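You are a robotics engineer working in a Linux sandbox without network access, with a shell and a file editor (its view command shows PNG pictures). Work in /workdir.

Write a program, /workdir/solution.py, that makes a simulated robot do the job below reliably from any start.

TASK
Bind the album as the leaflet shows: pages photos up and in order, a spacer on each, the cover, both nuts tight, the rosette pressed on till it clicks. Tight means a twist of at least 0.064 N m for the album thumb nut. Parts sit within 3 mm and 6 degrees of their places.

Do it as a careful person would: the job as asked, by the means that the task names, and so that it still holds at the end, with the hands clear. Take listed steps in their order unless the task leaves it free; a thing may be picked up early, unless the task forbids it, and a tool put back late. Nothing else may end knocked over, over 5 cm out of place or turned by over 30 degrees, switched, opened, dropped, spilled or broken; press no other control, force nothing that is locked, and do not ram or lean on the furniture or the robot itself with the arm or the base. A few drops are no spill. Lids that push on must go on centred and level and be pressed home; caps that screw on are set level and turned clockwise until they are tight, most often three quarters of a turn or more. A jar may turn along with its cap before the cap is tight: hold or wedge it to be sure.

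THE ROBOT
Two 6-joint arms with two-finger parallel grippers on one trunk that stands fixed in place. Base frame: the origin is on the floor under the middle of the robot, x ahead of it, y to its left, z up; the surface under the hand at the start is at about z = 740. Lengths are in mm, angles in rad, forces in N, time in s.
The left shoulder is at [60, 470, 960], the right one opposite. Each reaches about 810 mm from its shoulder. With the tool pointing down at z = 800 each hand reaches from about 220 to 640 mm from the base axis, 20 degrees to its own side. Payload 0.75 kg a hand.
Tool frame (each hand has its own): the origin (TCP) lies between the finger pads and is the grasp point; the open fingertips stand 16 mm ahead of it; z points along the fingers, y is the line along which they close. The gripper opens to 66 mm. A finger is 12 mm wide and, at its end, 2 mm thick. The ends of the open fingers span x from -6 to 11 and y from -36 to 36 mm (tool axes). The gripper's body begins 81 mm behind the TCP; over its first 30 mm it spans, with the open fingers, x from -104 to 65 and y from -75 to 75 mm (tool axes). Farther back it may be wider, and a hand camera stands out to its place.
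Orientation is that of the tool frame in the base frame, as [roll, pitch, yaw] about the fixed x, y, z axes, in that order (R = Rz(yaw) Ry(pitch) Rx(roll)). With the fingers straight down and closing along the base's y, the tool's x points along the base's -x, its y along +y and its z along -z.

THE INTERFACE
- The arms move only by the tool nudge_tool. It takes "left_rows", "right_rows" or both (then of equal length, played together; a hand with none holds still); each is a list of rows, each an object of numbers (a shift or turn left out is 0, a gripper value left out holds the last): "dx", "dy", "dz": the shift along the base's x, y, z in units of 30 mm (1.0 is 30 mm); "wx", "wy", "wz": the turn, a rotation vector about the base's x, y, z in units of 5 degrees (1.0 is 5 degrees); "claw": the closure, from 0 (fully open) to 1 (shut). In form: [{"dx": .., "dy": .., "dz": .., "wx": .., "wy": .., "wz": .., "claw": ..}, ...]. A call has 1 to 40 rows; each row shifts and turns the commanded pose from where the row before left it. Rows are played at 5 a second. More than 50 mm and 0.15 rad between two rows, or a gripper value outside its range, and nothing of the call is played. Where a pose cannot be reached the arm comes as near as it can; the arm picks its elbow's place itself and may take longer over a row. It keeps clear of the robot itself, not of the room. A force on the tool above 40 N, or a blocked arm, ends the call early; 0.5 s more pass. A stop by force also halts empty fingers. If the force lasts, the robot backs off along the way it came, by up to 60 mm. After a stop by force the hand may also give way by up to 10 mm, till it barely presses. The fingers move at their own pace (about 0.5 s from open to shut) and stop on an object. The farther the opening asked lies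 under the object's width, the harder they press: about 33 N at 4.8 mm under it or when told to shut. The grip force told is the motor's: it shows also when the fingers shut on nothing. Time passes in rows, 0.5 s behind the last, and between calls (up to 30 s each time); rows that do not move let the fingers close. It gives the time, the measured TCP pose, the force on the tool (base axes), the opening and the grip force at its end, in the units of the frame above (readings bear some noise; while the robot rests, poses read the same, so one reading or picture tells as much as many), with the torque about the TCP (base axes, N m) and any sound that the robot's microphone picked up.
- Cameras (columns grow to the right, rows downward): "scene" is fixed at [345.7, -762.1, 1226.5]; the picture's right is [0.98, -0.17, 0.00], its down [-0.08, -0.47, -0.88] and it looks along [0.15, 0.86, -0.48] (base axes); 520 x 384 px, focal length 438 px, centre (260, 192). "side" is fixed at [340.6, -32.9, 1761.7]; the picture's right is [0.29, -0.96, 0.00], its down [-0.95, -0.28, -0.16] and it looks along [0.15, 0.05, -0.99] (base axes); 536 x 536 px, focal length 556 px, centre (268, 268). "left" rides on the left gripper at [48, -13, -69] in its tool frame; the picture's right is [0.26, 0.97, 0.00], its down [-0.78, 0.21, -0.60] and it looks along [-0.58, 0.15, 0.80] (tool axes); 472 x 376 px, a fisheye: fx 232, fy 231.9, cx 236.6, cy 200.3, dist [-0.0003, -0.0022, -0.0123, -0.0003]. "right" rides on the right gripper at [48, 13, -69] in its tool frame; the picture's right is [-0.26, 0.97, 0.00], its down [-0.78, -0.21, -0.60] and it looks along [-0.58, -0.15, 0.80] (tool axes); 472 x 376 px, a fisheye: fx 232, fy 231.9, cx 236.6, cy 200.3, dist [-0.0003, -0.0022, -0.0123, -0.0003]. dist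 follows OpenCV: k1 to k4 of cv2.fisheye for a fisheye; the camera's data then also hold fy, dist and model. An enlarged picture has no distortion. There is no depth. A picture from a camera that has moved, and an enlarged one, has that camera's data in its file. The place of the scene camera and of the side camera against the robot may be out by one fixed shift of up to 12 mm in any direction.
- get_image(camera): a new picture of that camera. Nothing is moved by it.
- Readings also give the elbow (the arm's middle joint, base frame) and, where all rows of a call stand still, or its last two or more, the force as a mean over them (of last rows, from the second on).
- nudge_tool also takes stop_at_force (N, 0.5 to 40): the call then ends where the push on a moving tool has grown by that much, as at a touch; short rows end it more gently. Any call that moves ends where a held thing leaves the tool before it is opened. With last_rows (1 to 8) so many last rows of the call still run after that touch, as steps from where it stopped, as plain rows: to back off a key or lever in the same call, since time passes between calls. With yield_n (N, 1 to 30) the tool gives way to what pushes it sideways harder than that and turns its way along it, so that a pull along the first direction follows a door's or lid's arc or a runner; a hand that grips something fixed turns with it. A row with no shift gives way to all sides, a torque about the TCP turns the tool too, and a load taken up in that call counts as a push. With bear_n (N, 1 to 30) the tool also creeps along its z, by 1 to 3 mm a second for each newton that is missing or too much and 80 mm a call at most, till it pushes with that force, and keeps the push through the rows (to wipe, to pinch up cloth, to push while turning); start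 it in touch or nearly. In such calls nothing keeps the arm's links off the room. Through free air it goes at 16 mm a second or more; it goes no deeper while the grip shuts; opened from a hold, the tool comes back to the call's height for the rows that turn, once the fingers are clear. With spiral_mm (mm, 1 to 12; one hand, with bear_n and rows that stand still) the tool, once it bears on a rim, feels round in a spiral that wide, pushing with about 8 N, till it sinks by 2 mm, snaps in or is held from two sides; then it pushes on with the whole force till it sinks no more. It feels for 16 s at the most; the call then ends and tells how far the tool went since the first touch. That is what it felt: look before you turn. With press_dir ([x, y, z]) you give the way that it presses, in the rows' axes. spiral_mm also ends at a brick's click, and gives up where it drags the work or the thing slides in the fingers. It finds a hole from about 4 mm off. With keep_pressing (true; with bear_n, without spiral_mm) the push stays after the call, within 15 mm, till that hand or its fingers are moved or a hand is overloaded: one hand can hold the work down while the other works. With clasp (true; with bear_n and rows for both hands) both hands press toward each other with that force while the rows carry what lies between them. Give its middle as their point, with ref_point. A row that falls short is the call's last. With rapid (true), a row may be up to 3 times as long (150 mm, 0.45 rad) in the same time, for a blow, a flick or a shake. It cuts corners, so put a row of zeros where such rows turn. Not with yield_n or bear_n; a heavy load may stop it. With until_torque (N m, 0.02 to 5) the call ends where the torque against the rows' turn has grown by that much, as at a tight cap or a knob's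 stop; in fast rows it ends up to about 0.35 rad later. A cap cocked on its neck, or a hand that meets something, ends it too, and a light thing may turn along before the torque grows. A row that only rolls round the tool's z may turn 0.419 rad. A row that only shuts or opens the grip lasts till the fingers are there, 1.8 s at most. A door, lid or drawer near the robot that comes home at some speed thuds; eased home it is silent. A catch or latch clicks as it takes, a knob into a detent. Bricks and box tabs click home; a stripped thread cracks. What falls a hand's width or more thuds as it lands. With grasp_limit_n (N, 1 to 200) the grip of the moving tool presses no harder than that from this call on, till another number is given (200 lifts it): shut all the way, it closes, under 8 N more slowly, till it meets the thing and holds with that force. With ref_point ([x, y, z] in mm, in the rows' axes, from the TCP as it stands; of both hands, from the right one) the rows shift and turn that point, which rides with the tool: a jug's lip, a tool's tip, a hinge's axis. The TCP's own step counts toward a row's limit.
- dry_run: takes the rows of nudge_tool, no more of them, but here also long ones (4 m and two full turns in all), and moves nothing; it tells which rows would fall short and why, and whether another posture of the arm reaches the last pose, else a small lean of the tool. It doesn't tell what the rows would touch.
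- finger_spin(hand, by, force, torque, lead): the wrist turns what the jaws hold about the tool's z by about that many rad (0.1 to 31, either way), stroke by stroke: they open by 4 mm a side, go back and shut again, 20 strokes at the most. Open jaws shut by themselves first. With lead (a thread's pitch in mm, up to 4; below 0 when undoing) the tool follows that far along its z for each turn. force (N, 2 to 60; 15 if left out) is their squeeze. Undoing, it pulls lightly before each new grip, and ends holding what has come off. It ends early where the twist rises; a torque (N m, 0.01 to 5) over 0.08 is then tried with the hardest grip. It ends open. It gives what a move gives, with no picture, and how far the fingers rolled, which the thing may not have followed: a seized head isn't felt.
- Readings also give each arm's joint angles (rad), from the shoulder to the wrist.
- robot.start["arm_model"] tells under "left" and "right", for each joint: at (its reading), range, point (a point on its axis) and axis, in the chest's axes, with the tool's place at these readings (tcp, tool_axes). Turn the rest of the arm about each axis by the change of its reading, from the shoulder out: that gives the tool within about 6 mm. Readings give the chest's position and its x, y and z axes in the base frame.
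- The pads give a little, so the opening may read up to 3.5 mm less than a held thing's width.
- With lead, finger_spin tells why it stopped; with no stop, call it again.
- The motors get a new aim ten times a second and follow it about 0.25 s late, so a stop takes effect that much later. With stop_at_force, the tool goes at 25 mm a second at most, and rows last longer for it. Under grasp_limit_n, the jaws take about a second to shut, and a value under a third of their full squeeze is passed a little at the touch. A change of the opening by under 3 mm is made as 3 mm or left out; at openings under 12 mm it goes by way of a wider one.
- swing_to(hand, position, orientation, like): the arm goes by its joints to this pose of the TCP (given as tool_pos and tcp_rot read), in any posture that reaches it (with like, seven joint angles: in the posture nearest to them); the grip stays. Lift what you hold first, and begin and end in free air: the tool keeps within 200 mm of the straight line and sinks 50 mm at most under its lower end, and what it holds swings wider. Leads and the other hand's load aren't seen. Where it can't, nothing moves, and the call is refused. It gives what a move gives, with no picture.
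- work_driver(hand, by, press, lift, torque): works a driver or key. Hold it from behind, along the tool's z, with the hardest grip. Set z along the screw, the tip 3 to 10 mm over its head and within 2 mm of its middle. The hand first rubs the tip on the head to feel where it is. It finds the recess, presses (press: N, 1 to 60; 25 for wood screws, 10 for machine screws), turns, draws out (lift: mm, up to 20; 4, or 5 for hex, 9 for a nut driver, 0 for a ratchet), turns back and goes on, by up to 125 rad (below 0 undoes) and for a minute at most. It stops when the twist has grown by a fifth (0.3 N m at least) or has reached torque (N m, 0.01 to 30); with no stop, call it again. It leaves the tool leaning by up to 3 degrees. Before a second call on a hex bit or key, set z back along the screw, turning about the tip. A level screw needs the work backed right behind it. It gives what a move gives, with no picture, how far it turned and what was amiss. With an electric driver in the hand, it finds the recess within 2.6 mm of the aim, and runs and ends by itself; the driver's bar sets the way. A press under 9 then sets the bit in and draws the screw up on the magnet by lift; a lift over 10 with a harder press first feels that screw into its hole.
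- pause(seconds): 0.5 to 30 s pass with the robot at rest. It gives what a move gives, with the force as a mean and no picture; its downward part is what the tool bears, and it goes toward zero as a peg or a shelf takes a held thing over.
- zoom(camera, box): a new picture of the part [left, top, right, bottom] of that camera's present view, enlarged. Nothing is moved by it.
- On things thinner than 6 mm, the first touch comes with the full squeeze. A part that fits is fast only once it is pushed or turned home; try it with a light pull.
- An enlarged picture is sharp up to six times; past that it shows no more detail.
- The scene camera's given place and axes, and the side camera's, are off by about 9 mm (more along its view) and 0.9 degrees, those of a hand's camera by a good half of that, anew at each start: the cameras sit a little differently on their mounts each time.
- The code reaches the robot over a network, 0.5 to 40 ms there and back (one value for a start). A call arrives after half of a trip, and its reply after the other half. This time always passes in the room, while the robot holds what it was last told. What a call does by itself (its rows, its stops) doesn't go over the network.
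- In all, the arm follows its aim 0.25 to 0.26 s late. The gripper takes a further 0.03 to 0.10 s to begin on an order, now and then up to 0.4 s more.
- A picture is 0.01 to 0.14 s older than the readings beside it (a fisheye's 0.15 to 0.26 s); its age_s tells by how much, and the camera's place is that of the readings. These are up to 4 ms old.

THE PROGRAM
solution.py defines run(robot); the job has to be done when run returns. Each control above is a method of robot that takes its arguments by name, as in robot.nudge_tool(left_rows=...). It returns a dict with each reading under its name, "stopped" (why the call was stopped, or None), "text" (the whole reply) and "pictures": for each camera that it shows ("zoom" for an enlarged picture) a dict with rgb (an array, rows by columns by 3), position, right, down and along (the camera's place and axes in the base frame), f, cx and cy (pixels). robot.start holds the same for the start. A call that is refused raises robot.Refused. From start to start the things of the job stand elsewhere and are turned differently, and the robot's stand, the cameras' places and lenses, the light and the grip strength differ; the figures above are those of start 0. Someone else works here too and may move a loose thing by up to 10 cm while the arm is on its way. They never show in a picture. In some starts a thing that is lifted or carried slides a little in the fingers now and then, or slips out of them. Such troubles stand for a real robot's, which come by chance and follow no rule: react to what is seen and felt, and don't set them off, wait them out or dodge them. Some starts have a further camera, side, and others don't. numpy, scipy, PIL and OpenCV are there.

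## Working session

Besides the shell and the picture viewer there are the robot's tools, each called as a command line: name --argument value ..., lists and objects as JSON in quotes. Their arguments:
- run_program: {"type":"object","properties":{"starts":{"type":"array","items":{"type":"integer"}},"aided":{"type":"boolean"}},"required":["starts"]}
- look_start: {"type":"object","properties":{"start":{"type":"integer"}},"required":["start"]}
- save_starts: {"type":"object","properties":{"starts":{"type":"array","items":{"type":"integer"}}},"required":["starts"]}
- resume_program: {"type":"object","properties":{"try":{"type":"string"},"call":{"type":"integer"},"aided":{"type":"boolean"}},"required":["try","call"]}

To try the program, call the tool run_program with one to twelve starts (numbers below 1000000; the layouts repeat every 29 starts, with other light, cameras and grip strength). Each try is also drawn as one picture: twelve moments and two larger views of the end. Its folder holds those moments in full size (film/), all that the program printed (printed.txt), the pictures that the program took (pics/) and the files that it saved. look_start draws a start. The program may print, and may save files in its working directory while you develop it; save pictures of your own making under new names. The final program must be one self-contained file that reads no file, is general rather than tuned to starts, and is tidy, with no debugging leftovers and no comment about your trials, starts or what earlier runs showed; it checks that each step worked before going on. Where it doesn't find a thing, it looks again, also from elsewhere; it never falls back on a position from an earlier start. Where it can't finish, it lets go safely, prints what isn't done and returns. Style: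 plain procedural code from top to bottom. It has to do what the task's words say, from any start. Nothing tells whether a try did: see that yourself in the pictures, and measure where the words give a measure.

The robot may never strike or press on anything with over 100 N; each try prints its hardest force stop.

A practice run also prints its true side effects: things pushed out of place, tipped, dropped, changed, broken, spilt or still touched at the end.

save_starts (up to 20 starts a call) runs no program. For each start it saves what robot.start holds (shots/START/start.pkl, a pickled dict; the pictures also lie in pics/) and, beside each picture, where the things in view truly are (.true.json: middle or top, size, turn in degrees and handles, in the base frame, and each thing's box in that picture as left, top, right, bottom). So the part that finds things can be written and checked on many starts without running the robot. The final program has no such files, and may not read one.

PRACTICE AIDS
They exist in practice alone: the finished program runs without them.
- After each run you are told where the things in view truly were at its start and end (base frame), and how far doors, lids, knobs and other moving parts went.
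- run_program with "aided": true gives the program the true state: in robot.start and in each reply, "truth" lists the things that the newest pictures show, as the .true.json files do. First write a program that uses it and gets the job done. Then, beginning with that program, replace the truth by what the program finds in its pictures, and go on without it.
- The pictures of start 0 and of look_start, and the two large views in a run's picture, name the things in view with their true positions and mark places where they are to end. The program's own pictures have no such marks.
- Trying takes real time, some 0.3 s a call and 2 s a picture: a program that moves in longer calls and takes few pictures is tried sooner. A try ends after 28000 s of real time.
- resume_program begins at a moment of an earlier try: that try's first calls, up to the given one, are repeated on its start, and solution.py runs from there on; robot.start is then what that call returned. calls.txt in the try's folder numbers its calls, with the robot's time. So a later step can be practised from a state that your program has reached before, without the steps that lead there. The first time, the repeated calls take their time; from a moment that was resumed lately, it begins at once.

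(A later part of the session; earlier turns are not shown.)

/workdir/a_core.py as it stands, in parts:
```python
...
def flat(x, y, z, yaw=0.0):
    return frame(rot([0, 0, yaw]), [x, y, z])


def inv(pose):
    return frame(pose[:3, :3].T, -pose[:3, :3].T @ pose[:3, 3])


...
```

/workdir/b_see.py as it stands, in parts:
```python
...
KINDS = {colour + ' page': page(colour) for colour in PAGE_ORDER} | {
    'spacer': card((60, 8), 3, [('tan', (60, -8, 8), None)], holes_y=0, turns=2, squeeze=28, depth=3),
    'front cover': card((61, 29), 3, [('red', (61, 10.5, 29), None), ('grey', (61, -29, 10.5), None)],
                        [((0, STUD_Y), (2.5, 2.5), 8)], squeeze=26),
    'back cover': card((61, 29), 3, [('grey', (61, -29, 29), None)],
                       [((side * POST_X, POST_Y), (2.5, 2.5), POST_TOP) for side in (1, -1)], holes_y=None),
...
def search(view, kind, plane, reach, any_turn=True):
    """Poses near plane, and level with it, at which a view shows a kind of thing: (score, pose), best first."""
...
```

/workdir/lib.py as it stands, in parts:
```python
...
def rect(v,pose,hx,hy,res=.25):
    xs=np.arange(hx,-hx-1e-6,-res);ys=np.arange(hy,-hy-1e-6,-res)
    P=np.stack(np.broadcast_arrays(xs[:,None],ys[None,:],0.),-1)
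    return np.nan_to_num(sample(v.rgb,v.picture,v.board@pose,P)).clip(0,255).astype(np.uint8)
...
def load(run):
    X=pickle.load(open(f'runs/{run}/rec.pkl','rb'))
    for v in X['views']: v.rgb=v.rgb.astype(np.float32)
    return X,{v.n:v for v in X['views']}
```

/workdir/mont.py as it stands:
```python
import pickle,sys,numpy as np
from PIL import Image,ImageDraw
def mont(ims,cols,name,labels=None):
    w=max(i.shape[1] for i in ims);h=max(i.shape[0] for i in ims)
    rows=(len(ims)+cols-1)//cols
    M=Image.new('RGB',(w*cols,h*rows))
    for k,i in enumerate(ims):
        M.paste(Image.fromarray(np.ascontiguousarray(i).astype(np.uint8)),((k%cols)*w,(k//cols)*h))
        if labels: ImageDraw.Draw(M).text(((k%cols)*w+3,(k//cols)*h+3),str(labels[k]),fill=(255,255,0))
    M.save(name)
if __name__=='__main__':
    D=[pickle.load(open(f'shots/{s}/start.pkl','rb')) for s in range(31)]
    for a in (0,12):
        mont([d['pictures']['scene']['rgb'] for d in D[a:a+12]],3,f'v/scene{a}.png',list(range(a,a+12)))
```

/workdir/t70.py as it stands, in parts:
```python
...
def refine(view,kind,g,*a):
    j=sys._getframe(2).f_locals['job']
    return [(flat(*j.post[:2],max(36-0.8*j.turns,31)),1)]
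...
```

```bash
cd /workdir && sed -n '/CHECKPOINT stack_up front/,/CHECKPOINT screw_on/p' runs/037_start0/printed.txt | cut -c1-230 | head -110; cat t80.py
```

```text
CHECKPOINT stack_up front cover call 366 real 1435
  plan nut 14.9 right [31, 0, 0, -2.5] -30.0 (array([-125.,  -73.,    0.]), np.float64(0.0)) hind 0.0
  sight nut 0.9 [ 2.  -2.  -2.   8.   6.8  0. ]
  pick nut [-0.3  0.1 -0.2 -5.4 12.7 -3.2] [-0.2 -0.9 -0.1 -7.  10.8 -8.4] 17.1
  release [ 0.1 -0.2  0.8 -1.  -1.1  4.1]
  plan nut 8.8 left [36, 0, 0, -2.5] 0.0 None hind 0.0
  sight nut 1.0 [ 0.2  0.6 -1.1 -0.7  3.2 -0. ]
  pick nut [ 0.2 -0.4  0.7  0.3  0.8 -0.6] [0.3 0.1 0.9 1.4 0.8 1.6] 17.1
  INJECTED DROP nut stack 31.0 [ -1. -19.  53.]
  LOOK FOR nut [-56. -18.  55.]
  found nut True 1.0 [-54.8 -24.5  21.1] [-55.6 -23.3  31. ] [0. 2.] T [-186 -310    0] y128 t0 | T [-56 -23  36] y-51 t0 |
  plan nut 9.0 left [36, 0, 0, -2.5] -37.0 None hind 0.0
  sight nut 1.0 [-0.3  0.3 -0.9  1.8  5.4 -0. ]
  pick nut [ 1.6 -0.1  1.7 -9.  -7.1  5.3] [-1.  -1.5  0.7 -7.9 -3.6 -0.3] 17.1
  hold 0.89 [ 0.5  0.3 -0.1 -0.2  0.6 -0. ] 17.1
  post 0.9 [ 0.2 -0.2  0. ] 23
  above [-0.3 -0.  14.2  3.   0.7  1.5]
  above [-1.3  0.6  1.8  2.4  3.5  0.5]
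  hold 1.0 [-0.  -0.  -0.1 -0.2  1.3 -0. ] 17.1
  hold 1.0 [-0.2  0.1 -0.1  0.6  1.6 -0. ] 17.1
  in [ 0.3 -0.1 -1.2 -1.7 -2.6 -3.2]
  started [ 2.41  2.   -1.6 ] [547  69 789] -141 2 | [506  49 767] -90 2 |
  nut 1.0 [ 0.6 -0.4] 34.6 [-556.6  -49.6] [545  70 788] -141 0 | [505  50 765] -90 0 |
   shut [-1.5  0.2 -2. ] 17.1  turn 66.0 [ 1.8 -0.5 -0. ] -0.1 988.7 [546  69 788] 156 1 | [506  49 766] -90 1 |
   shut [-0.2  0.4 -1.2] 17.1  turn 66.0 [ 1.  -0.4 -0.1] -0.1 1000.1 [545  70 788] 95 0 | [505  50 765] -90 0 |
   shut [-0.5  0.  -0.3] 17.1  turn 67.0 [ 1.7 -0.8  0.2] -0.11 1011.6 [546  69 788] 35 0 | [506  49 765] -90 0 |
   shut [-0.6 -0.3 -0.3] 17.1  turn 66.0 [ 0.8 -0.3  0.1] -0.04 1023.1 [545  70 788] -30 0 | [505  50 765] -90 0 |
  nut 0.98 [-0.2  0.3] 33.9 [-556.9  -49.7] [545  70 788] -30 0 | [505  50 765] -90 0 |
   shut [-0.4  0.5 -0.9] 17.1  turn 66.0 [ 0.6 -0.5 -0. ] -0.12 1036.6 [546  70 787] -96 0 | [505  50 765] -90 0 |
   shut [-0.  -0.2  0.6] 17.1  turn 66.0 [-0.1  0.4  0.7] -0.02 1048.1 [544  71 788] -164 0 | [504  51 765] -90 1 |
   shut [-0.1 -0.6 -0.6] 16.7  turn 66.0 [-0.   0.7  0.6] -0.01 1059.3 [544  71 787] 129 1 | [504  51 765] -90 1 |
   shut [-0.  -0.   0.1] 17.1  turn 66.0 [-0.1  0.3  0.3] 0.06 1070.8 [544  71 787] 65 0 | [504  51 765] -90 1 |
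  nut 0.98 [-0.7  0.8] 33.6 [-556.8  -49.4] [545  70 787] 65 0 | [505  50 765] -90 0 |
   shut [-0.1 -0.6  0.3] 17.1  turn 67.0 [-0.   0.7  0.5] -0.13 1081.3 [544  71 787] -2 1 | [504  51 766] -90 1 |
   shut [ 0.9 -0.1  0.8] 17.1  turn 67.0 [0.1 0.9 0.7] -0.1 1090.0 [544  72 787] -74 2 | [504  51 766] -90 2 |
   shut [-0.4 -0.4  0.1] 16.7  turn 67.0 [0.  0.7 0.4] -0.1 1098.7 [544  71 787] -142 1 | [504  51 765] -90 1 |
   shut [-0.3  0.1 -0.3] 17.1  turn 67.0 [ 0.3 -0.2 -0. ] -0.12 1107.4 [545  70 786] 152 0 | [505  50 765] -90 0 |
  nut 0.98 [ 0.3 -0.4] 32.8 [-556.4  -50.2] [545  70 786] 152 0 | [505  50 765] -90 0 |
   shut [0.1 0.6 0.5] 17.1  turn 67.0 [-0.1  0.5 -0.2] -0.06 1117.9 [545  70 786] 86 0 | [505  50 765] -90 0 |
   shut [-0.6 -0.9  0.5] 17.1  turn 67.0 [ 0.7 -0.2  0. ] -0.12 1126.6 [545  70 786] 11 0 | [505  50 765] -90 0 |
   shut [-0.1  0.3  0.1] 17.1  turn 67.0 [-0.1  0.7 -0.3] -0.16 1135.5 [544  70 786] -53 0 | [504  50 765] -90 0 |
   shut [-0.   0.5  0.5] 17.1  turn 67.0 [0.3 0.9 0.1] 0.0 1144.1 [545  71 786] -123 0 | [505  50 765] -90 0 |
  nut 0.98 [0.3 0.3] 32.3 [-556.4  -49.8] [545  70 786] -123 0 | [505  50 765] -90 0 |
   shut [-0.4 -0.  -1. ] 17.1  turn 66.0 [ 0.2 -0.7 -0. ] 0.07 1154.9 [545  70 786] 168 0 | [504  50 765] -90 0 |
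   shut [-0.2 -0.1  0.8] 16.7  turn 67.0 [ 0.6 -0.7 -0.1] -0.18 1163.5 [545  70 786] 99 0 | [505  50 765] -90 0 |
   shut [-0.   0.4 -0.8] 17.1  turn 67.0 [-0.2 -0.   0.1] -0.11 1172.2 [544  71 785] 35 0 | [504  51 765] -90 0 |
   shut [0.1 0.1 0.4] 17.1  turn 67.0 [ 0.4 -0.6  0.1] -0.14 1180.7 [545  70 785] -29 0 | [504  50 765] -90 0 |
  nut 0.98 [-0.3 -0.5] 31.8 [-556.5  -49.8] [545  70 785] -29 0 | [504  50 765] -90 0 |
   shut [ 0.2 -0.7 -0.1] 17.1  turn 66.0 [-0.2  0.7  1.9] -0.07 1191.2 [544  71 787] -96 1 | [504  51 766] -90 1 |
   shut [-0.3 -0.2  0.4] 17.1  turn 67.0 [-0.2  0.8 -0.5] -0.09 1199.8 [544  71 785] -170 1 | [504  51 765] -90 1 |
  nut 0.98 [-0.3  0.6] 31.4 [-556.4  -50. ] [544  71 785] -170 0 | [504  51 765] -90 0 |
  tight? 4.07 0.74 31.8 0.01 [-1.  1. -5.  2.  0. -8.] [-3.7 -1.2  0. ]
   shut [-0.9 -1.1 -0.2] 16.7  turn 66.0 [0.  0.2 0.5] -0.07 1210.3 [544  71 785] 125 0 | [504  51 765] -90 0 |
   shut [0.6 0.3 0.1] 17.1  turn 67.0 [-0.3  0.6 -0.5] -0.12 1219.0 [544  71 785] 57 1 | [504  51 765] -90 1 |
  nut 1.0 [-0. -0.] 30.8 [-556.1  -50.8] [544  71 785] 57 0 | [504  51 765] -90 0 |
  tight? 4.44 1.03 31.4 -0.004 [-1. -1. -2.  0. -1. -6.] [-3.59 -1.61  0.  ]
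   shut [-0.3 -0.3 -0.3] 17.1  turn 67.0 [-0.   0.5  0.1] -0.07 1229.5 [544  71 785] -18 0 | [504  51 765] -90 0 |
   shut [-0.1  0.5  0.1] 16.7  turn 66.0 [ 0.4 -0.2 -0.5] -0.15 1238.0 [545  70 784] -83 0 | [504  50 765] -90 0 |
  nut 0.98 [ 0.5 -0.7] 31.0 [-556.1  -50.4] [545  70 784] -83 0 | [504  50 765] -90 0 |
  tight? 4.81 0.78 31.0 0.003 [-1.  3. -9.  1.  3. -8.] [-3.78 -1.75  0.  ]
   shut [-0.1  0.2 -0.6] 17.1  turn 66.0 [0.1 0.1 0.1] -0.1 1248.5 [544  70 784] -146 0 | [504  50 765] -90 0 |
   shut [-0.   0.3  0.3] 17.1  turn 67.0 [-0.1  1.   0.2] -0.14 1257.2 [544  71 784] 147 1 | [504  50 765] -90 1 |
  nut 0.98 [-0.4  0.1] 30.5 [-556.2  -50.9] [544  70 784] 147 0 | [504  50 765] -90 0 |
  tight? 5.18 0.86 30.8 -0.01 [-1. -1. -2.  1. -2. -7.] [-3.78 -2.29  0.  ]
   shut [ 0.  -0.5 -0.2] 17.1  turn 67.0 [0.1 0.8 0.5] -0.07 1267.9 [544  71 784] 80 0 | [504  51 765] -90 0 |
   shut [-0.3  0.4  0.2] 16.7  turn 66.0 [ 0.6 -0.  -0.4] -0.07 1276.6 [545  70 784] 9 0 | [505  50 765] -90 0 |
  nut 1.0 [ 0.4 -0.1] 30.2 [-556.2  -50.1] [545  70 784] 9 0 | [505  50 765] -90 0 |
  tight? 5.55 0.82 30.5 -0.001 [-1.  1. -5. -0.  0. -7.] [-4.   -2.68  0.  ]
   shut [ 0.3  0.1 -0.2] 16.7  turn 66.0 [ 0.4 -0.4  0. ] -0.07 1287.2 [544  70 784] -53 0 | [504  50 765] -90 0 |
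   shut [-0.1 -0.6 -0.9] 17.1  turn 64.0 [-0.6  0.4  0.8] 0.22 1295.7 [545  70 783] -76 0 | [504  50 765] -90 0 |
  nut 1.0 [-0.2 -0. ] 29.8 [-556.3  -49.9] [545  70 783] -75 0 | [504  50 765] -90 0 |
  tight? 5.91 0.82 30.2 0.058 [-1. -4.  2.  1. -3. -3.] [-3.7  -2.68  0.  ]
   shut [-0.4 -0.  -0.3] 16.7  turn 66.0 [-0.7  0.4  0.6] 0.1 1306.1 [544  70 783] -76 0 | [504  50 765] -90 0 |
   shut [-0.9 -0.4  0.8] 16.7  turn 65.0 [ 0.5 -0.3  0.4] 0.14 1314.6 [544  70 783] -75 0 | [504  50 765] -90 0 |
  nut 1.0 [-0.   0.1] 30.0 [-556.  -50.] [544  70 783] -75 0 | [504  50 765] -90 0 |
  tight? 6.27 0.58 30.0 0.139 [-1. -0. -4. -1. -1. -5.] [-3.59 -2.74  0.  ]
   shut [0.7 0.4 0.1] 16.7  turn 65.0 [ 0.5 -0.3 -0.1] 0.13 1325.2 [544  70 783] -76 0 | [504  50 765] -90 0 |
   shut [-0.1 -0.3 -0.8] 16.7  turn 65.0 [ 0.5 -0.   0.2] 0.11 1333.7 [544  70 783] -76 0 | [504  50 765] -90 0 |
  nut 1.0 [ 0. -0.] 30.2 [-556.2  -50.4] [544  70 783] -75 0 | [504  50 765] -90 0 |
  tight? 6.63 0.46 30.0 0.202 [-1. -1. -4.  1.  1. -4.] [-4.   -2.59  0.  ]
   shut [-0.7 -0.5 -0.4] 16.7  turn 65.0 [ 0.  -0.4  0.2] 0.16 1343.9 [544  70 783] -76 0 | [504  50 765] -90 0 |
   shut [0.6 0.4 1. ] 16.7  turn 65.0 [ 0.2 -0.4  0.4] 0.17 1352.4 [544  70 783] -75 0 | [504  50 765] -91 0 |
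  nut 1.0 [-0.  0.] 30.0 [-556.   -50.4] [544  70 783] -75 0 | [504  50 765] -90 0 |
  tight? 7.0 0.42 30.0 0.232 [-1. -0. -5.  1.  1. -5.] [-4.   -2.22  0.  ]
   shut [-0.1  0.2 -0. ] 16.7  turn 65.0 [ 0.4 -0.1  0.4] 0.08 1363.2 [544  70 783] -76 0 | [504  50 765] -90 0 |
   shut [-0.3 -0.4  0.1] 16.7  turn 65.0 [0.3 0.  0.3] 0.11 1371.7 [544  70 783] -76 0 | [504  50 765] -90 0 |
  nut 1.0 [ 0. -0.] 29.9 [-555.8  -50.4] [544  70 783] -75 0 | [504  50 765] -90 0 |
  tight? 7.36 0.21 30.0 0.225 [-1. -0. -5.  1.  0. -5.] [-4.   -2.18  0.  ]
CHECKPOINT screw_on nut call 543 real 3147
import pickle, sys, numpy as np
from scipy.spatial.transform import Rotation as R
np.set_printoptions(suppress=True, linewidth=220, precision=2)
for run in sys.argv[1:]:
    D=pickle.load(open('runs/%s/rec.pkl'%run,'rb')); rec=D['rec']; print(run)
    prev=None
    for i,(k,kw,r) in enumerate(rec):
        if k!='nudge_tool': continue
        h='left' if 'left_rows' in kw else 'right'
        rows=kw[h+'_rows']; A=np.array([[x.get(n,0) for n in ('dx','dy','dz','wx','wy','wz')] for x in rows])*[30,30,30,5,5,5]
        if A[:,5].sum()<-20 and 16<r[h+'_opening']<18 and abs(A[:,:2].sum(0)).max()<25 and rec[i-1][0]=='nudge_tool' and 'yield_n' in rec[i-1][1] and 'grasp_limit_n' in rec[i-1][1]:
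            p=rec[i-1][2]
            def nut(r):
                pos=np.array(r[h+'_tool_pos'])
                T=[t for t in r['truth'] if 'nut' in t['name']]
                return min(T,key=lambda t:np.linalg.norm(np.array(t['centre'])-pos))['yaw'] if T else 0
            M=R.from_euler('xyz',r[h+'_tcp_rot']).as_matrix(); M0=R.from_euler('xyz',p[h+'_tcp_rot']).as_matrix()
            got=R.from_matrix(M@M0.T).as_rotvec()
            T=np.array(r[h+'_torque'])
            turned=(nut(p)-nut(r)+180)%360-180
            nx=rec[i+1][2]; M1=R.from_euler('xyz',nx[h+'_tcp_rot']).as_matrix()
            spring=R.from_matrix(M1@M.T).as_rotvec()*1000 if len(rec[i+1][1].get(h+'_rows',[]))==2 else ''
            print(i+1,h[0],'nut %4d'%turned,'cmd %.1f lag %5.1f'%(A[:,5].sum(),(got[2]-np.radians(A[:,5].sum()))*1000),'yaw0 %.3f yaw1 %.3f'%(p[h+'_tcp_rot'][2],r[h+'_tcp_rot'][2]),'tw %.2f'%(T@M[:,2]/M[2,2]),T,'G',r[h+'_grasp_force'],spring)
```

```bash
cd /workdir && sed -n '/CHECKPOINT screw_on/,$p' runs/037_start23/printed.txt | cut -c1-230 | head -90; echo; sed -n '/CHECKPOINT stack_up front/,$p' runs/037_start6/printed.txt | cut -c1-200 | head -60
```

```text
CHECKPOINT screw_on nut call 526 real 3581
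  plan nut 8.9 right [36, 0, 0, -2.5] -15.0 None hind 0.0
  sight nut 1.0 [ 1.4 -0.5 -0.8 13.5  6.1 -0. ]
  pick nut [-0.8 -0.3 -0.4 -5.9 13.4 -2.3] [ 0.1  0.5  0.1 -1.8  6.3 -1.5] 17.2
  INJECTED DROP nut stack 31.0 [-34. -44.  45.]
  LOOK FOR nut [-87. -42.  51.]
  locate right 483 0.88 0.11 [ 1.2 25.6  0.8  9.4 -3.7 -1. ]
  found nut False 1.0 [-2.7 59.1  4.3] [-0.7 61.4  0. ] [-0.  2.] T [-14  19  37] y0 t0 | T [-88 -43   6] y-6 t0 |
  plan nut 7.0 left [31, 0, 0, -2.5] -15.0 None hind 0.0
  sight nut 0 [0. 0. 0. 0. 0. 0.]
  LOOK FOR nut [ 1. 60. 50.]
  locate right 599 0.87 0.14 [  2.9 -25.1  -4.5 -23.1  13.5  13.7]
  found nut False 1.0 [-88.2 -42.2   0. ] [-88.2 -42.2   0. ] [0. 0.] T [-14  19  37] y0 t0 | T [-88 -43   6] y-6 t0 |
  plan nut 10.4 right [36, 0, 0, -2.5] 105.0 None hind 0.2
  locate right 220 0.89 0.11 [ 1.5 -6.1  2.1 18.9  2.1 -0.5]
  sight nut 1.0 [ 0.1 -0.4  1.1  4.4  9.8  0. ]
  pick nut [ 0.2  1.3  1.6 -3.8 12.7 10.7] [ 0.1  1.7  1.8 -1.6 14.8  8.1] 17.2
  locate right 368 0.92 0.07 [-3.2  6.4  4.2 23.9 -7.3  7.1]
  hold 1.0 [-0.5  0.  -0.   0.3  0.6 -0. ] 17.2
  post 0.88 [0.2 0.2 0. ] 23
  above [ 0.1  0.4 13.5  1.  -3.3  3.9]
  above [ 0.4 -0.6  5.5  0.9  3.2 -6. ]
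  hold 1.0 [-0.   0.1 -0.   0.4  0.  -0. ] 17.2
  hold 1.0 [ 0.  -0.  -0.   1.5  0.1 -0. ] 17.2
  in [ 0.4  0.3 -1.5 -1.  -3.1  4.3]
  started [-1.    0.87 -4.3 ] [536  25 784] -90 0 | [456  25 789] 145 0 | [496   5 765] -90 0 |
  nut 1.0 [-0.4 -0.4] 34.6 [-556.7   -1.3] [536  25 783] -90 0 | [456  24 788] 145 0 | [496   5 765] -90 0 |
   shut [ 0.4 -1.  -3.1] 17.2  turn 67.0 [ 1.6  0.1 -0.7] 0.0 1443.0 [537  25 783] -90 0 | [457  25 788] 78 0 | [497   5 765] -90 0 |
   shut [-0.7 -0.2 -2. ] 17.2  turn 66.0 [ 0.8 -0.  -0.6] 0.03 1454.2 [537  25 783] -90 0 | [457  25 788] 11 0 | [497   5 765] -90 0 |
   shut [ 0.1 -0.5 -0.8] 17.2  turn 67.0 [ 0.7 -0.  -0.6] -0.03 1465.6 [537  25 783] -90 0 | [457  25 788] -57 0 | [497   5 765] -90 0 |
   shut [ 0.2 -0.2 -0.7] 16.8  turn 67.0 [ 0.2  0.  -0.6] -0.08 1476.6 [536  25 784] -90 0 | [456  25 788] -124 0 | [496   5 765] -90 0 |
  nut 1.0 [0.4 0.2] 34.2 [-556.9   -0.6] [536  25 783] -90 0 | [456  25 788] -124 0 | [496   5 765] -90 0 |
   shut [ 0.3 -0.7 -0.4] 17.2  turn 66.0 [ 1.1 -0.6 -0.3] -0.01 1489.5 [536  25 783] -90 0 | [456  25 787] 170 0 | [496   5 765] -90 0 |
   shut [0.4 0.1 0.4] 17.2  turn 67.0 [-0.4  0.  -1.1] -0.04 1500.5 [536  25 784] -90 0 | [456  25 787] 101 0 | [496   5 765] -90 0 |
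   shut [ 0.2 -0.2  0.5] 17.2  turn 67.0 [ 0.6 -0.3 -0.1] 0.0 1511.8 [537  25 783] -90 0 | [457  25 787] 30 0 | [497   5 765] -90 0 |
   shut [-0.6 -0.1 -0.7] 16.8  turn 66.0 [-0.3  0.  -0.3] -0.0 1522.8 [536  25 784] -90 0 | [456  25 787] -36 0 | [496   5 765] -90 0 |
  nut 1.0 [-0.2 -0. ] 33.8 [-556.4   -1.6] [536  25 783] -90 0 | [456  25 787] -36 0 | [496   5 765] -90 0 |
   shut [ 0.5 -0.6  0.8] 17.2  turn 67.0 [ 0.6 -1.4 -0.6] 0.04 1533.1 [536  25 784] -90 0 | [456  25 787] -104 0 | [496   5 765] -90 0 |
   shut [ 0.5 -0.6 -0.3] 17.2  turn 67.0 [ 0.5 -1.1 -0.3] 0.01 1541.5 [536  26 784] -90 0 | [456  25 787] -178 0 | [496   5 765] -90 0 |
   shut [ 0.5 -0.4 -0. ] 16.8  turn 67.0 [ 1.7 -1.5  0.1] 0.06 1549.9 [536  25 783] -90 0 | [456  25 786] 115 0 | [496   5 765] -90 0 |
   shut [0.8 0.  0.5] 17.2  turn 66.0 [ 0.3 -0.5 -0.4] 0.08 1558.4 [536  26 784] -90 1 | [456  26 786] 48 1 | [496   6 765] -90 1 |
  nut 1.0 [-0.2  0.1] 32.8 [-557.1   -1.3] [536  26 783] -90 0 | [456  25 786] 48 0 | [496   6 765] -90 0 |
   shut [ 0.1 -0.6  0.1] 17.2  turn 67.0 [-4.4  6.1  9.9] 0.03 1569.0 [530  32 790] -90 3 | [450  32 797] -21 3 | [489  12 773] -90 3 |
   shut [-3.1  3.3  1.7] 17.2  turn 67.0 [-1.7  0.4 -0.2] 0.05 1577.7 [535  26 789] -90 1 | [455  26 792] -86 1 | [495   6 770] -90 1 |
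   shut [ 1.4 -0.8  1.6] 16.8  turn 67.0 [ 1.  -2.8 -2.4] -0.04 1586.3 [533  24 791] -90 3 | [453  24 789] -150 3 | [494   5 770] -90 3 |
   shut [ 0.2 -0.8 -1.3] 16.8  turn 66.0 [ 1.2 -0.5 -0.4] 0.0 1594.7 [535  26 784] -90 1 | [455  26 786] 143 1 | [495   5 765] -90 1 |
  nut 1.0 [ 0.  -0.2] 32.5 [-556.9   -1.4] [535  25 783] -90 0 | [455  25 786] 143 0 | [495   5 765] -90 0 |
   shut [-0.1 -0.4 -1.4] 17.2  turn 67.0 [0.  0.6 2.9] 0.05 1605.1 [535  26 787] -90 1 | [455  26 789] 74 1 | [495   6 768] -90 1 |
   shut [ 0.7  0.  -0.3] 17.2  turn 67.0 [0.2 0.4 3.7] 0.02 1613.6 [535  26 787] -90 0 | [455  26 789] 6 0 | [495   6 769] -90 0 |
   shut [-0.4  0.  -1. ] 16.8  turn 67.0 [-0.2  0.1 -0.7] 0.0 1622.3 [535  26 783] -90 0 | [455  26 785] -62 0 | [495   6 765] -90 0 |
   shut [-0.2  0.2 -0.3] 17.2  turn 66.0 [-0.  -0.3  0.1] 0.03 1630.7 [535  26 784] -90 0 | [455  26 785] -128 0 | [495   6 765] -90 0 |
  nut 1.0 [-0.1 -0. ] 31.8 [-556.1   -1.3] [535  26 783] -90 0 | [455  26 785] -128 0 | [495   6 765] -90 0 |
   shut [ 0.6 -0.5  0.7] 17.2  turn 67.0 [ 0.   0.1 -0.5] -0.01 1641.4 [535  26 784] -90 0 | [455  26 785] 160 1 | [495   6 765] -90 0 |
   shut [ 0.2 -0.9  0.5] 17.2  turn 66.0 [ 0.1 -0.7 -0.6] -0.08 1649.8 [535  26 784] -90 1 | [455  25 785] 88 1 | [495   5 765] -90 1 |
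  nut 1.0 [ 0.1 -0.7] 30.9 [-556.    -2.2] [535  25 783] -90 0 | [455  25 785] 88 0 | [495   5 765] -90 0 |
  tight? 4.07 0.94 31.8 -0.005 [ 4. -4.  0.  3. -2. -5.] [-1.81  0.98  0.  ]
   shut [ 0.1  0.2 -0.1] 17.2  turn 66.0 [ 0.5  0.3 -0.1] 0.01 1659.9 [535  26 784] -90 0 | [455  26 785] 23 0 | [495   6 765] -90 0 |
   shut [-0.2  0.3 -0.4] 17.2  turn 66.0 [-0.3  0.5 -0.1] -0.0 1668.4 [535  26 784] -90 0 | [455  26 785] -47 1 | [495   6 765] -90 0 |
  nut 1.0 [0.  0.4] 30.8 [-555.9   -1.7] [535  26 783] -90 0 | [455  25 785] -47 0 | [495   6 765] -90 0 |
  tight? 4.44 1.23 30.9 -0.014 [ 4. -5.  1.  5. -2. -7.] [-1.87  0.57  0.  ]
   shut [0.1 0.6 0.8] 17.2  turn 67.0 [-1.  -0.2 -0.6] 0.0 1678.8 [535  26 784] -90 1 | [455  26 785] -123 1 | [495   5 765] -90 1 |
   shut [ 0.  -0.5  0.4] 17.2  turn 66.0 [ 0.6 -0.5 -0.5] -0.02 1687.3 [535  26 784] -90 0 | [455  26 784] 172 0 | [495   6 765] -90 0 |
  nut 1.0 [-0.1  0.3] 30.7 [-556.2   -1.5] [535  26 783] -90 0 | [455  26 784] 172 0 | [495   6 765] -90 0 |
  tight? 4.81 0.99 30.8 -0.022 [ 4. -3. -0.  4.  1. -7.] [-1.66  0.9   0.  ]
   shut [-0.  -0.3 -0.8] 17.2  turn 66.0 [ 0.1 -0.1 -0.3] -0.02 1697.5 [535  27 784] -90 1 | [455  27 784] 102 1 | [495   6 765] -90 1 |
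   shut [ 0.4 -0.6 -0.7] 17.2  turn 67.0 [ 0.1 -0.8 -0.1] -0.05 1705.9 [535  26 784] -90 1 | [455  26 784] 28 1 | [495   6 765] -90 1 |
  nut 1.0 [-0.  -0.3] 30.3 [-556.3   -2.3] [535  26 783] -90 0 | [455  26 784] 28 0 | [495   6 765] -90 0 |
  tight? 5.18 0.9 30.7 -0.019 [ 6. -4. -1. -4.  1.  3.] [-1.77  1.32  0.  ]
   shut [0.2 0.6 0.6] 17.2  turn 66.0 [-0.1  0.3 -0.2] 0.02 1716.3 [535  26 784] -90 0 | [455  26 784] -38 0 | [495   6 765] -90 0 |
   shut [-0.6  0.1  0. ] 17.2  turn 66.0 [-0.6  0.6  0.1] 0.04 1724.8 [535  27 784] -90 1 | [455  26 784] -107 1 | [495   6 766] -90 1 |
  nut 1.0 [-0.1 -0.1] 30.5 [-556.2   -2.5] [535  26 783] -90 0 | [455  26 784] -107 0 | [495   6 765] -90 0 |
  tight? 5.55 0.62 30.5 -0.011 [ 5. -4.  0.  5.  0. -9.] [-1.42  0.87  0.  ]
   shut [ 0.2  0.3 -0. ] 17.2  turn 66.0 [-1.2  1.9  6.1] -0.07 1735.2 [534  26 789] -91 1 | [454  28 790] -153 1 | [493   7 771] -91 1 |
   shut [-1.8  3.1  1.8] 17.2  turn 65.0 [-7.5  6.3 -0.2] 0.12 1743.8 [533  26 785] -94 3 | [453  31 789] -155 3 | [491   9 768] -93 3 |
  nut 1.0 [-1.8  2.8] 34.6 [-556.3   -1.7] [532  25 785] -92 3 | [452  28 789] -154 3 | [491   7 768] -92 3 |
  tight? 5.91 0.26 30.5 0.001 [ 2. -4.  4.  3. -2. -7.] [ 2.93 -3.22  0.  ]
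   shut [-1.6  1.3  1.8] 17.2  turn 65.0 [-1.2  2.3 -0.8] 0.13 1756.7 [532  26 785] -94 3 | [453  31 789] -155 3 | [490   9 768] -93 3 |
   shut [-0.6  1.3  1.2] 16.8  turn 65.0 [-1.7  2.2 -0. ] 0.11 1767.5 [532  26 785] -94 3 | [453  30 789] -155 3 | [490   8 768] -93 3 |
  nut 1.0 [-2.2 -3.1] 33.4 [-556.    -0.6] [530  25 784] -90 3 | [450  25 789] -152 3 | [489   5 768] -90 3 |
  tight? 6.27 -0.74 33.4 0.052 [ 0. -1.  1.  0.  3. -6.] [ 4. -4.  0.]
   shut [-0.4  0.6  1.3] 16.8  turn 65.0 [ 0.1 -1.1 -0.9] 0.18 1777.7 [529  25 784] -90 3 | [449  25 789] -152 3 | [488   5 768] -90 3 |
   shut [-1.2  0.5  1. ] 17.2  turn 65.0 [ 1.5 -1.2 -0.8] 0.18 1786.2 [529  25 784] -90 3 | [449  26 789] -152 3 | [488   5 768] -90 3 |
  nut 0.95 [-1.5  0. ] 33.9 [-555.8   -1.2] [529  25 784] -90 3 | [449  25 789] -152 3 | [488   5 768] -90 3 |
  tight? 6.63 -1.41 33.9 0.103 [-2.  1.  0.  3.  2. -6.] [ 3.17 -2.84  0.  ]
   shut [-0.5  1.   1.1] 17.2  turn 65.0 [ 5.1 -2.7 -1.3] 0.21 1799.0 [528  25 784] -90 3 | [448  25 789] -152 3 | [487   5 768] -90 3 |
   shut [-0.6  1.   0.7] 17.2  turn 65.0 [ 5.  -2.9 -0.7] 0.25 1810.2 [527  25 784] -90 3 | [447  25 789] -152 3 | [486   5 768] -90 3 |
  nut 0.9 [-2.1 -0.1] 34.4 [-555.3   -2.6] [527  25 785] -90 3 | [447  25 789] -151 3 | [486   5 768] -90 3 |
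  tight? 6.99 -1.73 33.9 0.171 [-3.  3.  0.  4.  4. -7.] [-1.85 -0.01  0.  ]
   shut [-0.5  0.  -0.5] 16.8  turn 65.0 [ 3.3 -2.2 -0.5] 0.24 1823.3 [525  25 784] -90 3 | [445  25 789] -152 3 | [484   5 768] -90 3 |
   shut [-0.3  0.5 -0.3] 17.2  turn 65.0 [ 4.2 -2.6 -0.3] 0.19 1834.5 [525  25 784] -90 3 | [445  25 789] -152 3 | [484   5 768] -90 3 |

CHECKPOINT stack_up front cover call 381 real 1271
  plan nut 15.5 right [31, 0, 0, -2.5] 0.0 (array([-125.,  -74.,    0.]), np.float64(0.0)) hind 0.0
  sight nut 1.0 [0.3 0.4 0.1 7.4 4.7 0. ]
  pick nut [ 0.2 -0.1  0.5 -2.1  3.2 -1.5] [ 0.3  0.1  0.4 -2.4  3.1  1.2] 17.1
  release [-0.4 -1.  -0.8 -4.6 -1.4  0.8]
  plan nut 9.5 left [31, 0, 0, -2.5] -8.0 None hind 0.0
  sight nut 1.0 [-0.2 -1.  -0.2  3.5 -2.6 -0. ]
  pick nut [ 0.2 -0.8 -0.4  2.8 -0.   1. ] [-0.2  0.1 -1.8  3.3  2.2  2.8] 17.1
  hold 1.0 [-0.2  0.1 -0.  -0.3 -0.6 -0. ] 17.1
  post 0.96 [0.6 0.  0. ] 21
  above [-0.1  0.5 12.1 -0.9 -0.4  4.7]
  above [-1.1  0.4  0.9  6.   8.4 -4.5]
  hold 1.0 [ 0.   0.  -0.  -0.2 -0.1 -0. ] 17.1
  hold 1.0 [ 0.1  0.1 -0.  -0.  -0.2 -0. ] 17.1
  in [  4.4   1.1   4.1  -2.2 -10.   -1. ]
  above [ 5.2  4.1 18.  -1.3 -7.2  8.9]
  above [ 8.6  9.5  4.5  5.3 -2.5 17. ]
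  hold 1.0 [ 0.3 -0.  -0.  -0.4 -0.6 -0. ] 17.1
  hold 1.0 [ 0.8 -0.   0.  -0.4 -0.3  0. ] 17.1
  in [ 10.1   6.3   4.2  -0.8 -14.2   9.1]
  above [4.1 5.7 9.2 5.8 1.3 9. ]
  above [ 3.2  2.   8.6 -5.1 -5.2  5.2]
  hold 1.0 [ 0.1  0.  -0.  -0.6 -0.7 -0. ] 17.1
  hold 1.0 [ 0.3  0.   0.  -0.3 -0.6  0. ] 17.1
  in [  4.7   3.3   3.9  -0.3 -11.1  11.7]
  above [ 1.1  1.9 11.2  4.   2.3  4.9]
  above [ 2.3  2.   5.6 -3.2 -2.1  4. ]
  hold 1.0 [ 0.1 -0.  -0.  -0.1 -0.2 -0. ] 17.1
  hold 1.0 [ 0.1  0.  -0.  -0.6 -0.6 -0. ] 17.1
  in [  3.9   1.2   3.9   0.7 -13.5   2.8]
  above [ 1.7  1.9 12.5  3.6  2.2  3.8]
  above [ 1.5 -0.8  8.  -5.4 -5.9 -1.9]
  hold 1.0 [ 0.1  0.  -0.  -0.5 -0.3 -0. ] 17.1
  hold 1.0 [ 0.2  0.  -0.   0.   0.3 -0. ] 17.1
  in [  5.7   1.7   3.6   0.2 -18.5   4.3]
   [call 438 nudge_tool] stopped in row 9 (left hand): the held thing left the tool; the commanded pose is now the measured one
  LOOK FOR nut [-62. -45.  70.]
  found nut True 1.0 [  9.2 -47.6  36.4] [ 31.6 -49.6   0. ] [-0.  4.] T [  5 -47  47] y9 t6 | T [  -6 -408    0] y-9 t0 |
  plan nut 20.6 left [36, 0, 0, -2.5] -53.0 None hind 6.1
  sight nut 0.38 [ 2.6  1.4 -0.8 -0.5  2.  -0. ]
  LOOK FOR nut [ 34. -54.  36.]
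  found nut True 0.98 [  4.4 -47.8  36.4] [ -3.8 -48.8   0. ] [-0.  2.] T [  5 -47  47] y9 t6 | T [  -6 -408    0] y-9 t0 |
  plan nut 18.2 right [39, 0, 0, -2.5] 67.0 (array([-125.,  -74.,    0.]), np.float64(0.0)) hind 0.1
  fallen? 486.5625 [6.1 6.5] 0.02 [1.   0.09] [12.3 12.1]
  sight nut 0.46 [12.1  8.5  0.6  2.8 -2.5  0. ]
  sight nut 0.46 [14.5 14.2  5.9  1.1  4.6  0. ]
  sight nut 0.5 [-1.2 -2.2  0.   3.  -0.4  0. ]
  sight nut 0.42 [13.7  9.6 -4.7  5.1 -2.4  0. ]
  LOOK FOR nut [ -4. -44.  39.]
  found nut True 1.0 [  5.9 -47.2  34.5] [  6.7 -44.2   0. ] [-0.  0.] T [  5 -47  47] y9 t6 | T [  -6 -408    0] y-9 t0 |
  plan nut 29.2 right [42, -2.97, 0, -2.5] 75.0 (array([-125.,  -74.,    0.]), np.float64(0.0)) hind 1.5
  fallen? 539.0 [6.2 7. ] 0.14 [0.67 0.74] [-4.9 11.9]
  sight nut 0.7 [ 0.1 -2.9 -0.1  5.9 -2.   0. ]
  sight nut 0.5 [-5.5 16.6  5.4 -2.9  2.3 -0. ]
  sight nut 0.42 [-10.3  13.9   1.    7.8  -5.3   0. ]
  sight nut 0.46 [-8.  20.5 -3.9 -3.7 -2.9  0. ]
  LOOK FOR nut [  5. -42.  39.]
  found nut True 1.0 [  5.4 -47.3  35. ] [  4.6 -44.3   0. ] [0. 1.] T [  5 -47  47] y9 t6 | T [  -6 -408    0] y-9 t0 |
  plan nut 28.9 right [42, -2.97, 0, -2.5] 75.0 (array([-125.,  -74.,    0.]), np.float64(0.0)) hind 1.5
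  fallen? 550.75 [5.9 7.5] 0.03 [-0.96 -0.27] [0.6 9.2]
```

```bash
cd /workdir && grep -n "found nut\|found rosette" runs/037_start3/printed.txt | cut -c1-200 | head -30; sed -n '/CHECKPOINT screw_on/,$p' runs/037_start3/printed.txt | cut -c1-200 | head -60; cat t42.py
```

```text
21:  found rosette False 0.98 [  29.1 -139.8   -0.2] [  28.9 -139.7    0. ] [-0.  1.] T [ 138 -246    6] y118 t0 |
23:  found nut False 1.0 [  37.2 -347.1    0.5] [  37.8 -347.2    0. ] [0. 0.] T [  38 -347    6] y214 t0 | T [-228 -427    0] y-74 t0 |
24:  found nut False 1.0 [-120.8  -27.2   -0.3] [-120.9  -27.     0. ] [0. 0.] T [  38 -347    6] y214 t0 | T [-228 -427    0] y-74 t0 |
CHECKPOINT screw_on nut call 611 real 3969
  plan nut 10.3 left [31, 0, 0, -2.5] 15.0 None hind 2.6
  sight nut 0.67 [ 4.1 -0.5  3.  -6.7  1.5  0. ]
  LOOK FOR nut [-119.  -27.   32.]
  locate right 563 0.83 0.18 [ 2.7 -2.3  2.2 -6.1 -8.  -1.6]
Stopped: not found: nut
Not done: nut, rosette
calls 732 real 4157 18:22 19:32 
........................................................................................................................................................................................................
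from lib import *
run=sys.argv[1]
X,V=load(run)
ims=[cv2.resize(V[int(n)].picture['rgb'],None,fx=1.5,fy=1.5,interpolation=cv2.INTER_CUBIC) for n in sys.argv[2:]]
mont(ims,min(3,len(ims)),'v/a.png',sys.argv[2:])
```

```bash
cd /workdir && tail -40 runs/037_start9/printed.txt | cut -c1-220; python3 - <<'E'
import json,glob
for s in range(29):
    T={}
    for f in glob.glob(f'/workdir/shots/{s}/pics/*.true.json'):
        for t in json.load(open(f))['things']: T[(t['name'],tuple(t['centre']))]=t
    B=[k[1] for k in T if 'back' in k[0]][0]
    print(s,B[:2],[ (k[0][-7:],k[1]) for k in T if 'nut' in k[0] or 'rosette' in k[0]])
E
```

```text
  sight green page 0.96 [ 1.4  1.1 -2.4 -1.9  2.1  0.6]
  pick green page [-0.9  0.6 -1.2 10.7 23.5  5.7] [-1.2 -0.  -1.4  9.4 24.9  2.6] 55.1
  hold 0.98 [ 0.   0.1 -0.5  6.8 11.5  4.8] 55.1
  above [ 0.9 -0.4  6.6 -4.3  1.1  3.4]
  hold 1.0 [ 0.3 -0.   0.2 -0.4  8.5 -1.1] 55.1
  hold 0.91 [ 0.  -0.   0.3  4.5  4.9 -0.9] 55.1
  in [-0.5  1.4 -5.3  7.1  2.6 -0.4]
  hold 0.95 [-0.3  0.   0.2  3.5 -2.7  1.7] 55.1
  down [25.2  0.7] [-0.7  0.1 24.8  5.3 -6.6 -1.5]
  release [-0.  -0.8  6.  -7.2 -4.9 -1. ]
  posts 0.69 0.39 [[40.0, 20.0], [-39.2, 20.6]]
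  seated 0.98 [2.4 0.7] [ 0.  -0.3  1.2 -3.4 31.8 -9.3]
CHECKPOINT stack_up green page call 257 real 770
  plan spacer 7.4 right [31, 0, 0, 3] 0.0 (array([-216., -170.,   -6.]), np.float64(-52.0)) hind 0.0
  sight spacer 1.0 [-0.2  0.2 -0.1  3.7 -4.9 -4.1]
  pick spacer [ 0.6  0.7  0.8  3.1 -1.1 -1.6] [-0.4 -0.7  0.1 -4.1  3.7 -1.3] 14.8
  release [-0.6 -0.7  2.4 -3.8  2.4 -4.6]
  plan spacer 0.2 left [31, 0, 0, 3] -52.0 None hind 0.0
  sight spacer 0 [ 7.5 -9.4  0.   0.   0.   0. ]
  LOOK FOR spacer [-217. -171.   22.]
  found spacer False 0.86 [-225.1 -118.3    1.4] [-225.1 -118.3    1.4] [132.   1.] T [-224 -118   -5] y-48 t0 |
  plan spacer 0.2 left [31, 0, 0, 3] -48.0 None hind 0.0
  sight spacer 0.97 [ 1.1  0.2 -7.9 -0.8 -6.5 -3.1]
  pick spacer [ 0.  -0.6 -0.1  2.3  5.4  1.1] [-0.6 -0.4 -0.4  5.1  5.3 -1.3] 14.8
   [call 287 nudge_tool] stopped in row 14 (left hand): the held thing left the tool; the commanded pose is now the measured one
  LOOK FOR spacer [-115.  -41.   41.]
  found spacer False 1.0 [-120.2  -42.6    4. ] [-120.2  -42.6    4. ] [159.   1.] T [-121  -43    6] y-21 t32 |
  posts 0.68 0.63 [[40.0, 19.8], [-40.2, 19.8]]
  NOT SEEN [(np.float64(0.86), array([37.6,  3.3])), (np.float64(0.9), array([29.5,  1.3]))]
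  plan spacer 1.3 left [31, -24, 0, 3] -21.0 None hind 0.0
  sight spacer 0.82 [ -0.2   0.3  -0.4  26.  -19.4   2.1]
  pick spacer [ 0.4  0.2 -0.1  5.4 -1.1  0.9] [-1.   0.2 -0.8  5.8  4.1  3.6] 2.3
  plan spacer 1.3 left [31, -24, 0, 3] -21.0 None hind 0.0
  sight spacer 0.38 [ 1.2 -8.4 -6.   1.5 -8.9 -2.4]
  sight spacer 0.3 [-2.5 -0.2 -2.4  3.7  8.1 -4.5]
  LOOK FOR spacer [-142.  -33.   37.]
Stopped: not found: spacer
Not done: spacer, pink page, spacer, blue page, spacer, front cover, nut, nut, rosette
calls 421 real 1090 18:22 18:40 
............................................................................................................................................................................................................................
0 (505.0, 50.0) [('umb nut', (374.0, -260.0, 746.0)), ('umb nut', (501.0, -356.0, 746.0)), ('rosette', (633.0, -242.0, 752.0))]
1 (505.0, 50.0) [('umb nut', (445.0, -41.0, 752.0)), ('umb nut', (428.0, -348.0, 746.0)), ('rosette', (690.0, -222.0, 752.0))]
2 (505.0, 0.0) [('umb nut', (468.0, -64.0, 752.0)), ('umb nut', (604.0, -360.0, 752.0)), ('rosette', (687.0, -302.0, 752.0))]
3 (505.0, 0.0) [('umb nut', (598.0, -347.0, 752.0)), ('umb nut', (332.0, -427.0, 746.0)), ('rosette', (698.0, -246.0, 752.0))]
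4 (505.0, 50.0) [('umb nut', (568.0, -326.0, 752.0)), ('umb nut', (505.0, -347.0, 746.0)), ('rosette', (677.0, -301.0, 752.0))]
5 (555.0, 0.0) [('umb nut', (499.0, -111.0, 752.0)), ('umb nut', (388.0, -344.0, 746.0)), ('rosette', (659.0, -328.0, 752.0))]
6 (505.0, 50.0) [('umb nut', (571.0, -181.0, 752.0)), ('umb nut', (554.0, -358.0, 746.0)), ('rosette', (729.0, -190.0, 750.0))]
7 (505.0, 50.0) [('umb nut', (543.0, -349.0, 746.0)), ('umb nut', (389.0, 59.0, 746.0)), ('rosette', (677.0, -235.0, 752.0))]
8 (505.0, 100.0) [('umb nut', (368.0, 44.0, 746.0)), ('umb nut', (586.0, -332.0, 746.0)), ('rosette', (711.0, -163.0, 752.0))]
9 (505.0, 50.0) [('umb nut', (581.0, -293.0, 752.0)), ('umb nut', (434.0, -36.0, 752.0)), ('rosette', (679.0, -253.0, 752.0))]
10 (505.0, 50.0) [('umb nut', (602.0, -350.0, 746.0)), ('umb nut', (578.0, -197.0, 752.0)), ('rosette', (680.0, -238.0, 752.0))]
11 (505.0, 100.0) [('umb nut', (502.0, -15.0, 752.0)), ('umb nut', (438.0, -297.0, 746.0)), ('rosette', (716.0, -170.0, 752.0))]
12 (505.0, 100.0) [('umb nut', (477.0, 29.0, 752.0)), ('umb nut', (409.0, 34.0, 752.0)), ('rosette', (621.0, -141.0, 752.0))]
13 (505.0, -50.0) [('umb nut', (410.0, -440.0, 746.0)), ('umb nut', (449.0, -111.0, 752.0)), ('rosette', (670.0, -361.0, 752.0))]
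14 (505.0, 50.0) [('umb nut', (388.0, -279.0, 746.0)), ('umb nut', (561.0, -374.0, 746.0)), ('rosette', (659.0, -319.0, 752.0))]
15 (505.0, 50.0) [('umb nut', (438.0, -367.0, 746.0)), ('umb nut', (580.0, -308.0, 752.0)), ('rosette', (633.0, -273.0, 752.0))]
16 (555.0, 0.0) [('umb nut', (503.0, -85.0, 752.0)), ('umb nut', (463.0, -76.0, 752.0)), ('rosette', (669.0, -337.0, 752.0))]
17 (505.0, 50.0) [('umb nut', (412.0, -53.0, 752.0)), ('umb nut', (341.0, 13.0, 746.0)), ('rosette', (668.0, -275.0, 752.0))]
18 (505.0, 50.0) [('umb nut', (466.0, -360.0, 746.0)), ('umb nut', (407.0, 36.0, 752.0)), ('rosette', (646.0, -250.0, 752.0))]
19 (505.0, 0.0) [('umb nut', (568.0, -378.0, 752.0)), ('umb nut', (549.0, -431.0, 746.0)), ('rosette', (678.0, -235.0, 752.0))]
20 (505.0, 0.0) [('umb nut', (402.0, -56.0, 752.0)), ('umb nut', (443.0, -396.0, 746.0)), ('rosette', (630.0, -335.0, 752.0))]
21 (505.0, 50.0) [('umb nut', (505.0, -381.0, 746.0)), ('umb nut', (439.0, -373.0, 746.0)), ('rosette', (651.0, -302.0, 752.0))]
22 (505.0, 50.0) [('umb nut', (415.0, 17.0, 752.0)), ('umb nut', (362.0, -353.0, 746.0)), ('rosette', (688.0, -206.0, 752.0))]
23 (505.0, 0.0) [('umb nut', (548.0, -391.0, 746.0)), ('umb nut', (574.0, -347.0, 752.0)), ('rosette', (639.0, -384.0, 751.0))]
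24 (505.0, 50.0) [('umb nut', (568.0, -376.0, 746.0)), ('umb nut', (519.0, -376.0, 746.0)), ('rosette', (625.0, -189.0, 752.0))]
25 (505.0, 50.0) [('umb nut', (475.0, -57.0, 752.0)), ('umb nut', (385.0, -207.0, 746.0)), ('rosette', (686.0, -279.0, 752.0))]
26 (505.0, 50.0) [('umb nut', (386.0, -118.0, 746.0)), ('umb nut', (510.0, -378.0, 746.0)), ('rosette', (668.0, -290.0, 752.0))]
27 (505.0, 50.0) [('umb nut', (435.0, -371.0, 746.0)), ('umb nut', (392.0, -288.0, 748.0)), ('rosette', (633.0, -298.0, 752.0))]
28 (505.0, 100.0) [('umb nut', (480.0, -335.0, 746.0)), ('umb nut', (588.0, -299.0, 746.0)), ('rosette', (627.0, -229.0, 752.0))]
```

```bash
cd /workdir && cat > t90.py <<'E'
from lib import *
V=pickle.load(open('ds/start3.pkl','rb'))
ims=[];lab=[]
for v in V:
    v.rgb=v.rgb.astype(np.float32)
    P=[p for n,p,t in v.truth if n=='nut' and p[0]<-200]
    if not P: continue
    p=P[0]; I=rect(v,flat(p[0],p[1],5.5),22,22,.25)
    if (I.sum(2)==0).mean()>.3: continue
    eye=inv(v.board)[:3,3]
    f=search(v,KINDS['nut'],flat(p[0],p[1],-6),20)
    q=refine(v,KINDS['nut'],[flat(p[0],p[1],-6)],3,.03)[0][1]
    ims.append(I);lab.append('%d %s s%.2f q%.2f'%(v.n,(eye-p).round().astype(int),f[0][0] if f else 0,q))
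print(lab)
mont(ims,6,'v/a.png',[l.split(' [')[0]+l.split(']')[1] for l in lab])
E
python3 t90.py
```

```text
['45 [-16  70 243] s0.00 q1.00', '50 [-24 558 267] s0.30 q1.00']
```

View /workdir/v/a.png

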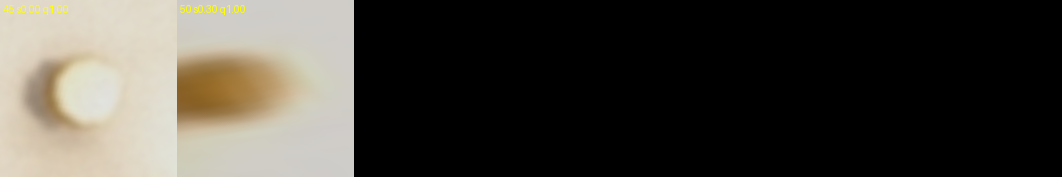

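```bash
cd /workdir && cat > t90.py <<'E'
from lib import *
X,V=load('037_start3')
ims=[];lab=[]
p=np.array([-228,-427.,0])
for n,v in V.items():
    eye=inv(v.board)[:3,3]
    if np.linalg.norm(eye-p)>420: continue
    I=rect(v,flat(p[0],p[1],5.5),22,22,.25)
    if (I.sum(2)==0).mean()>.3: continue
    f=search(v,KINDS['nut'],flat(p[0],p[1],-6),20)
    q=refine(v,KINDS['nut'],[flat(p[0],p[1],-6)],3,.03)[0][1]
    ims.append(I);lab.append('%d %s s%.2f q%.2f'%(v.n,(eye-p).round().astype(int),f[0][0] if f else 0,q))
print('\n'.join(lab))
mont(ims,8,'v/a.png',[l.split(' [')[0]+l.split(']')[1] for l in lab])
E
python3 t90.py
```

```text
45 [-16  70 243] s0.00 q1.00
683 [-13 113 233] s0.00 q0.00
```

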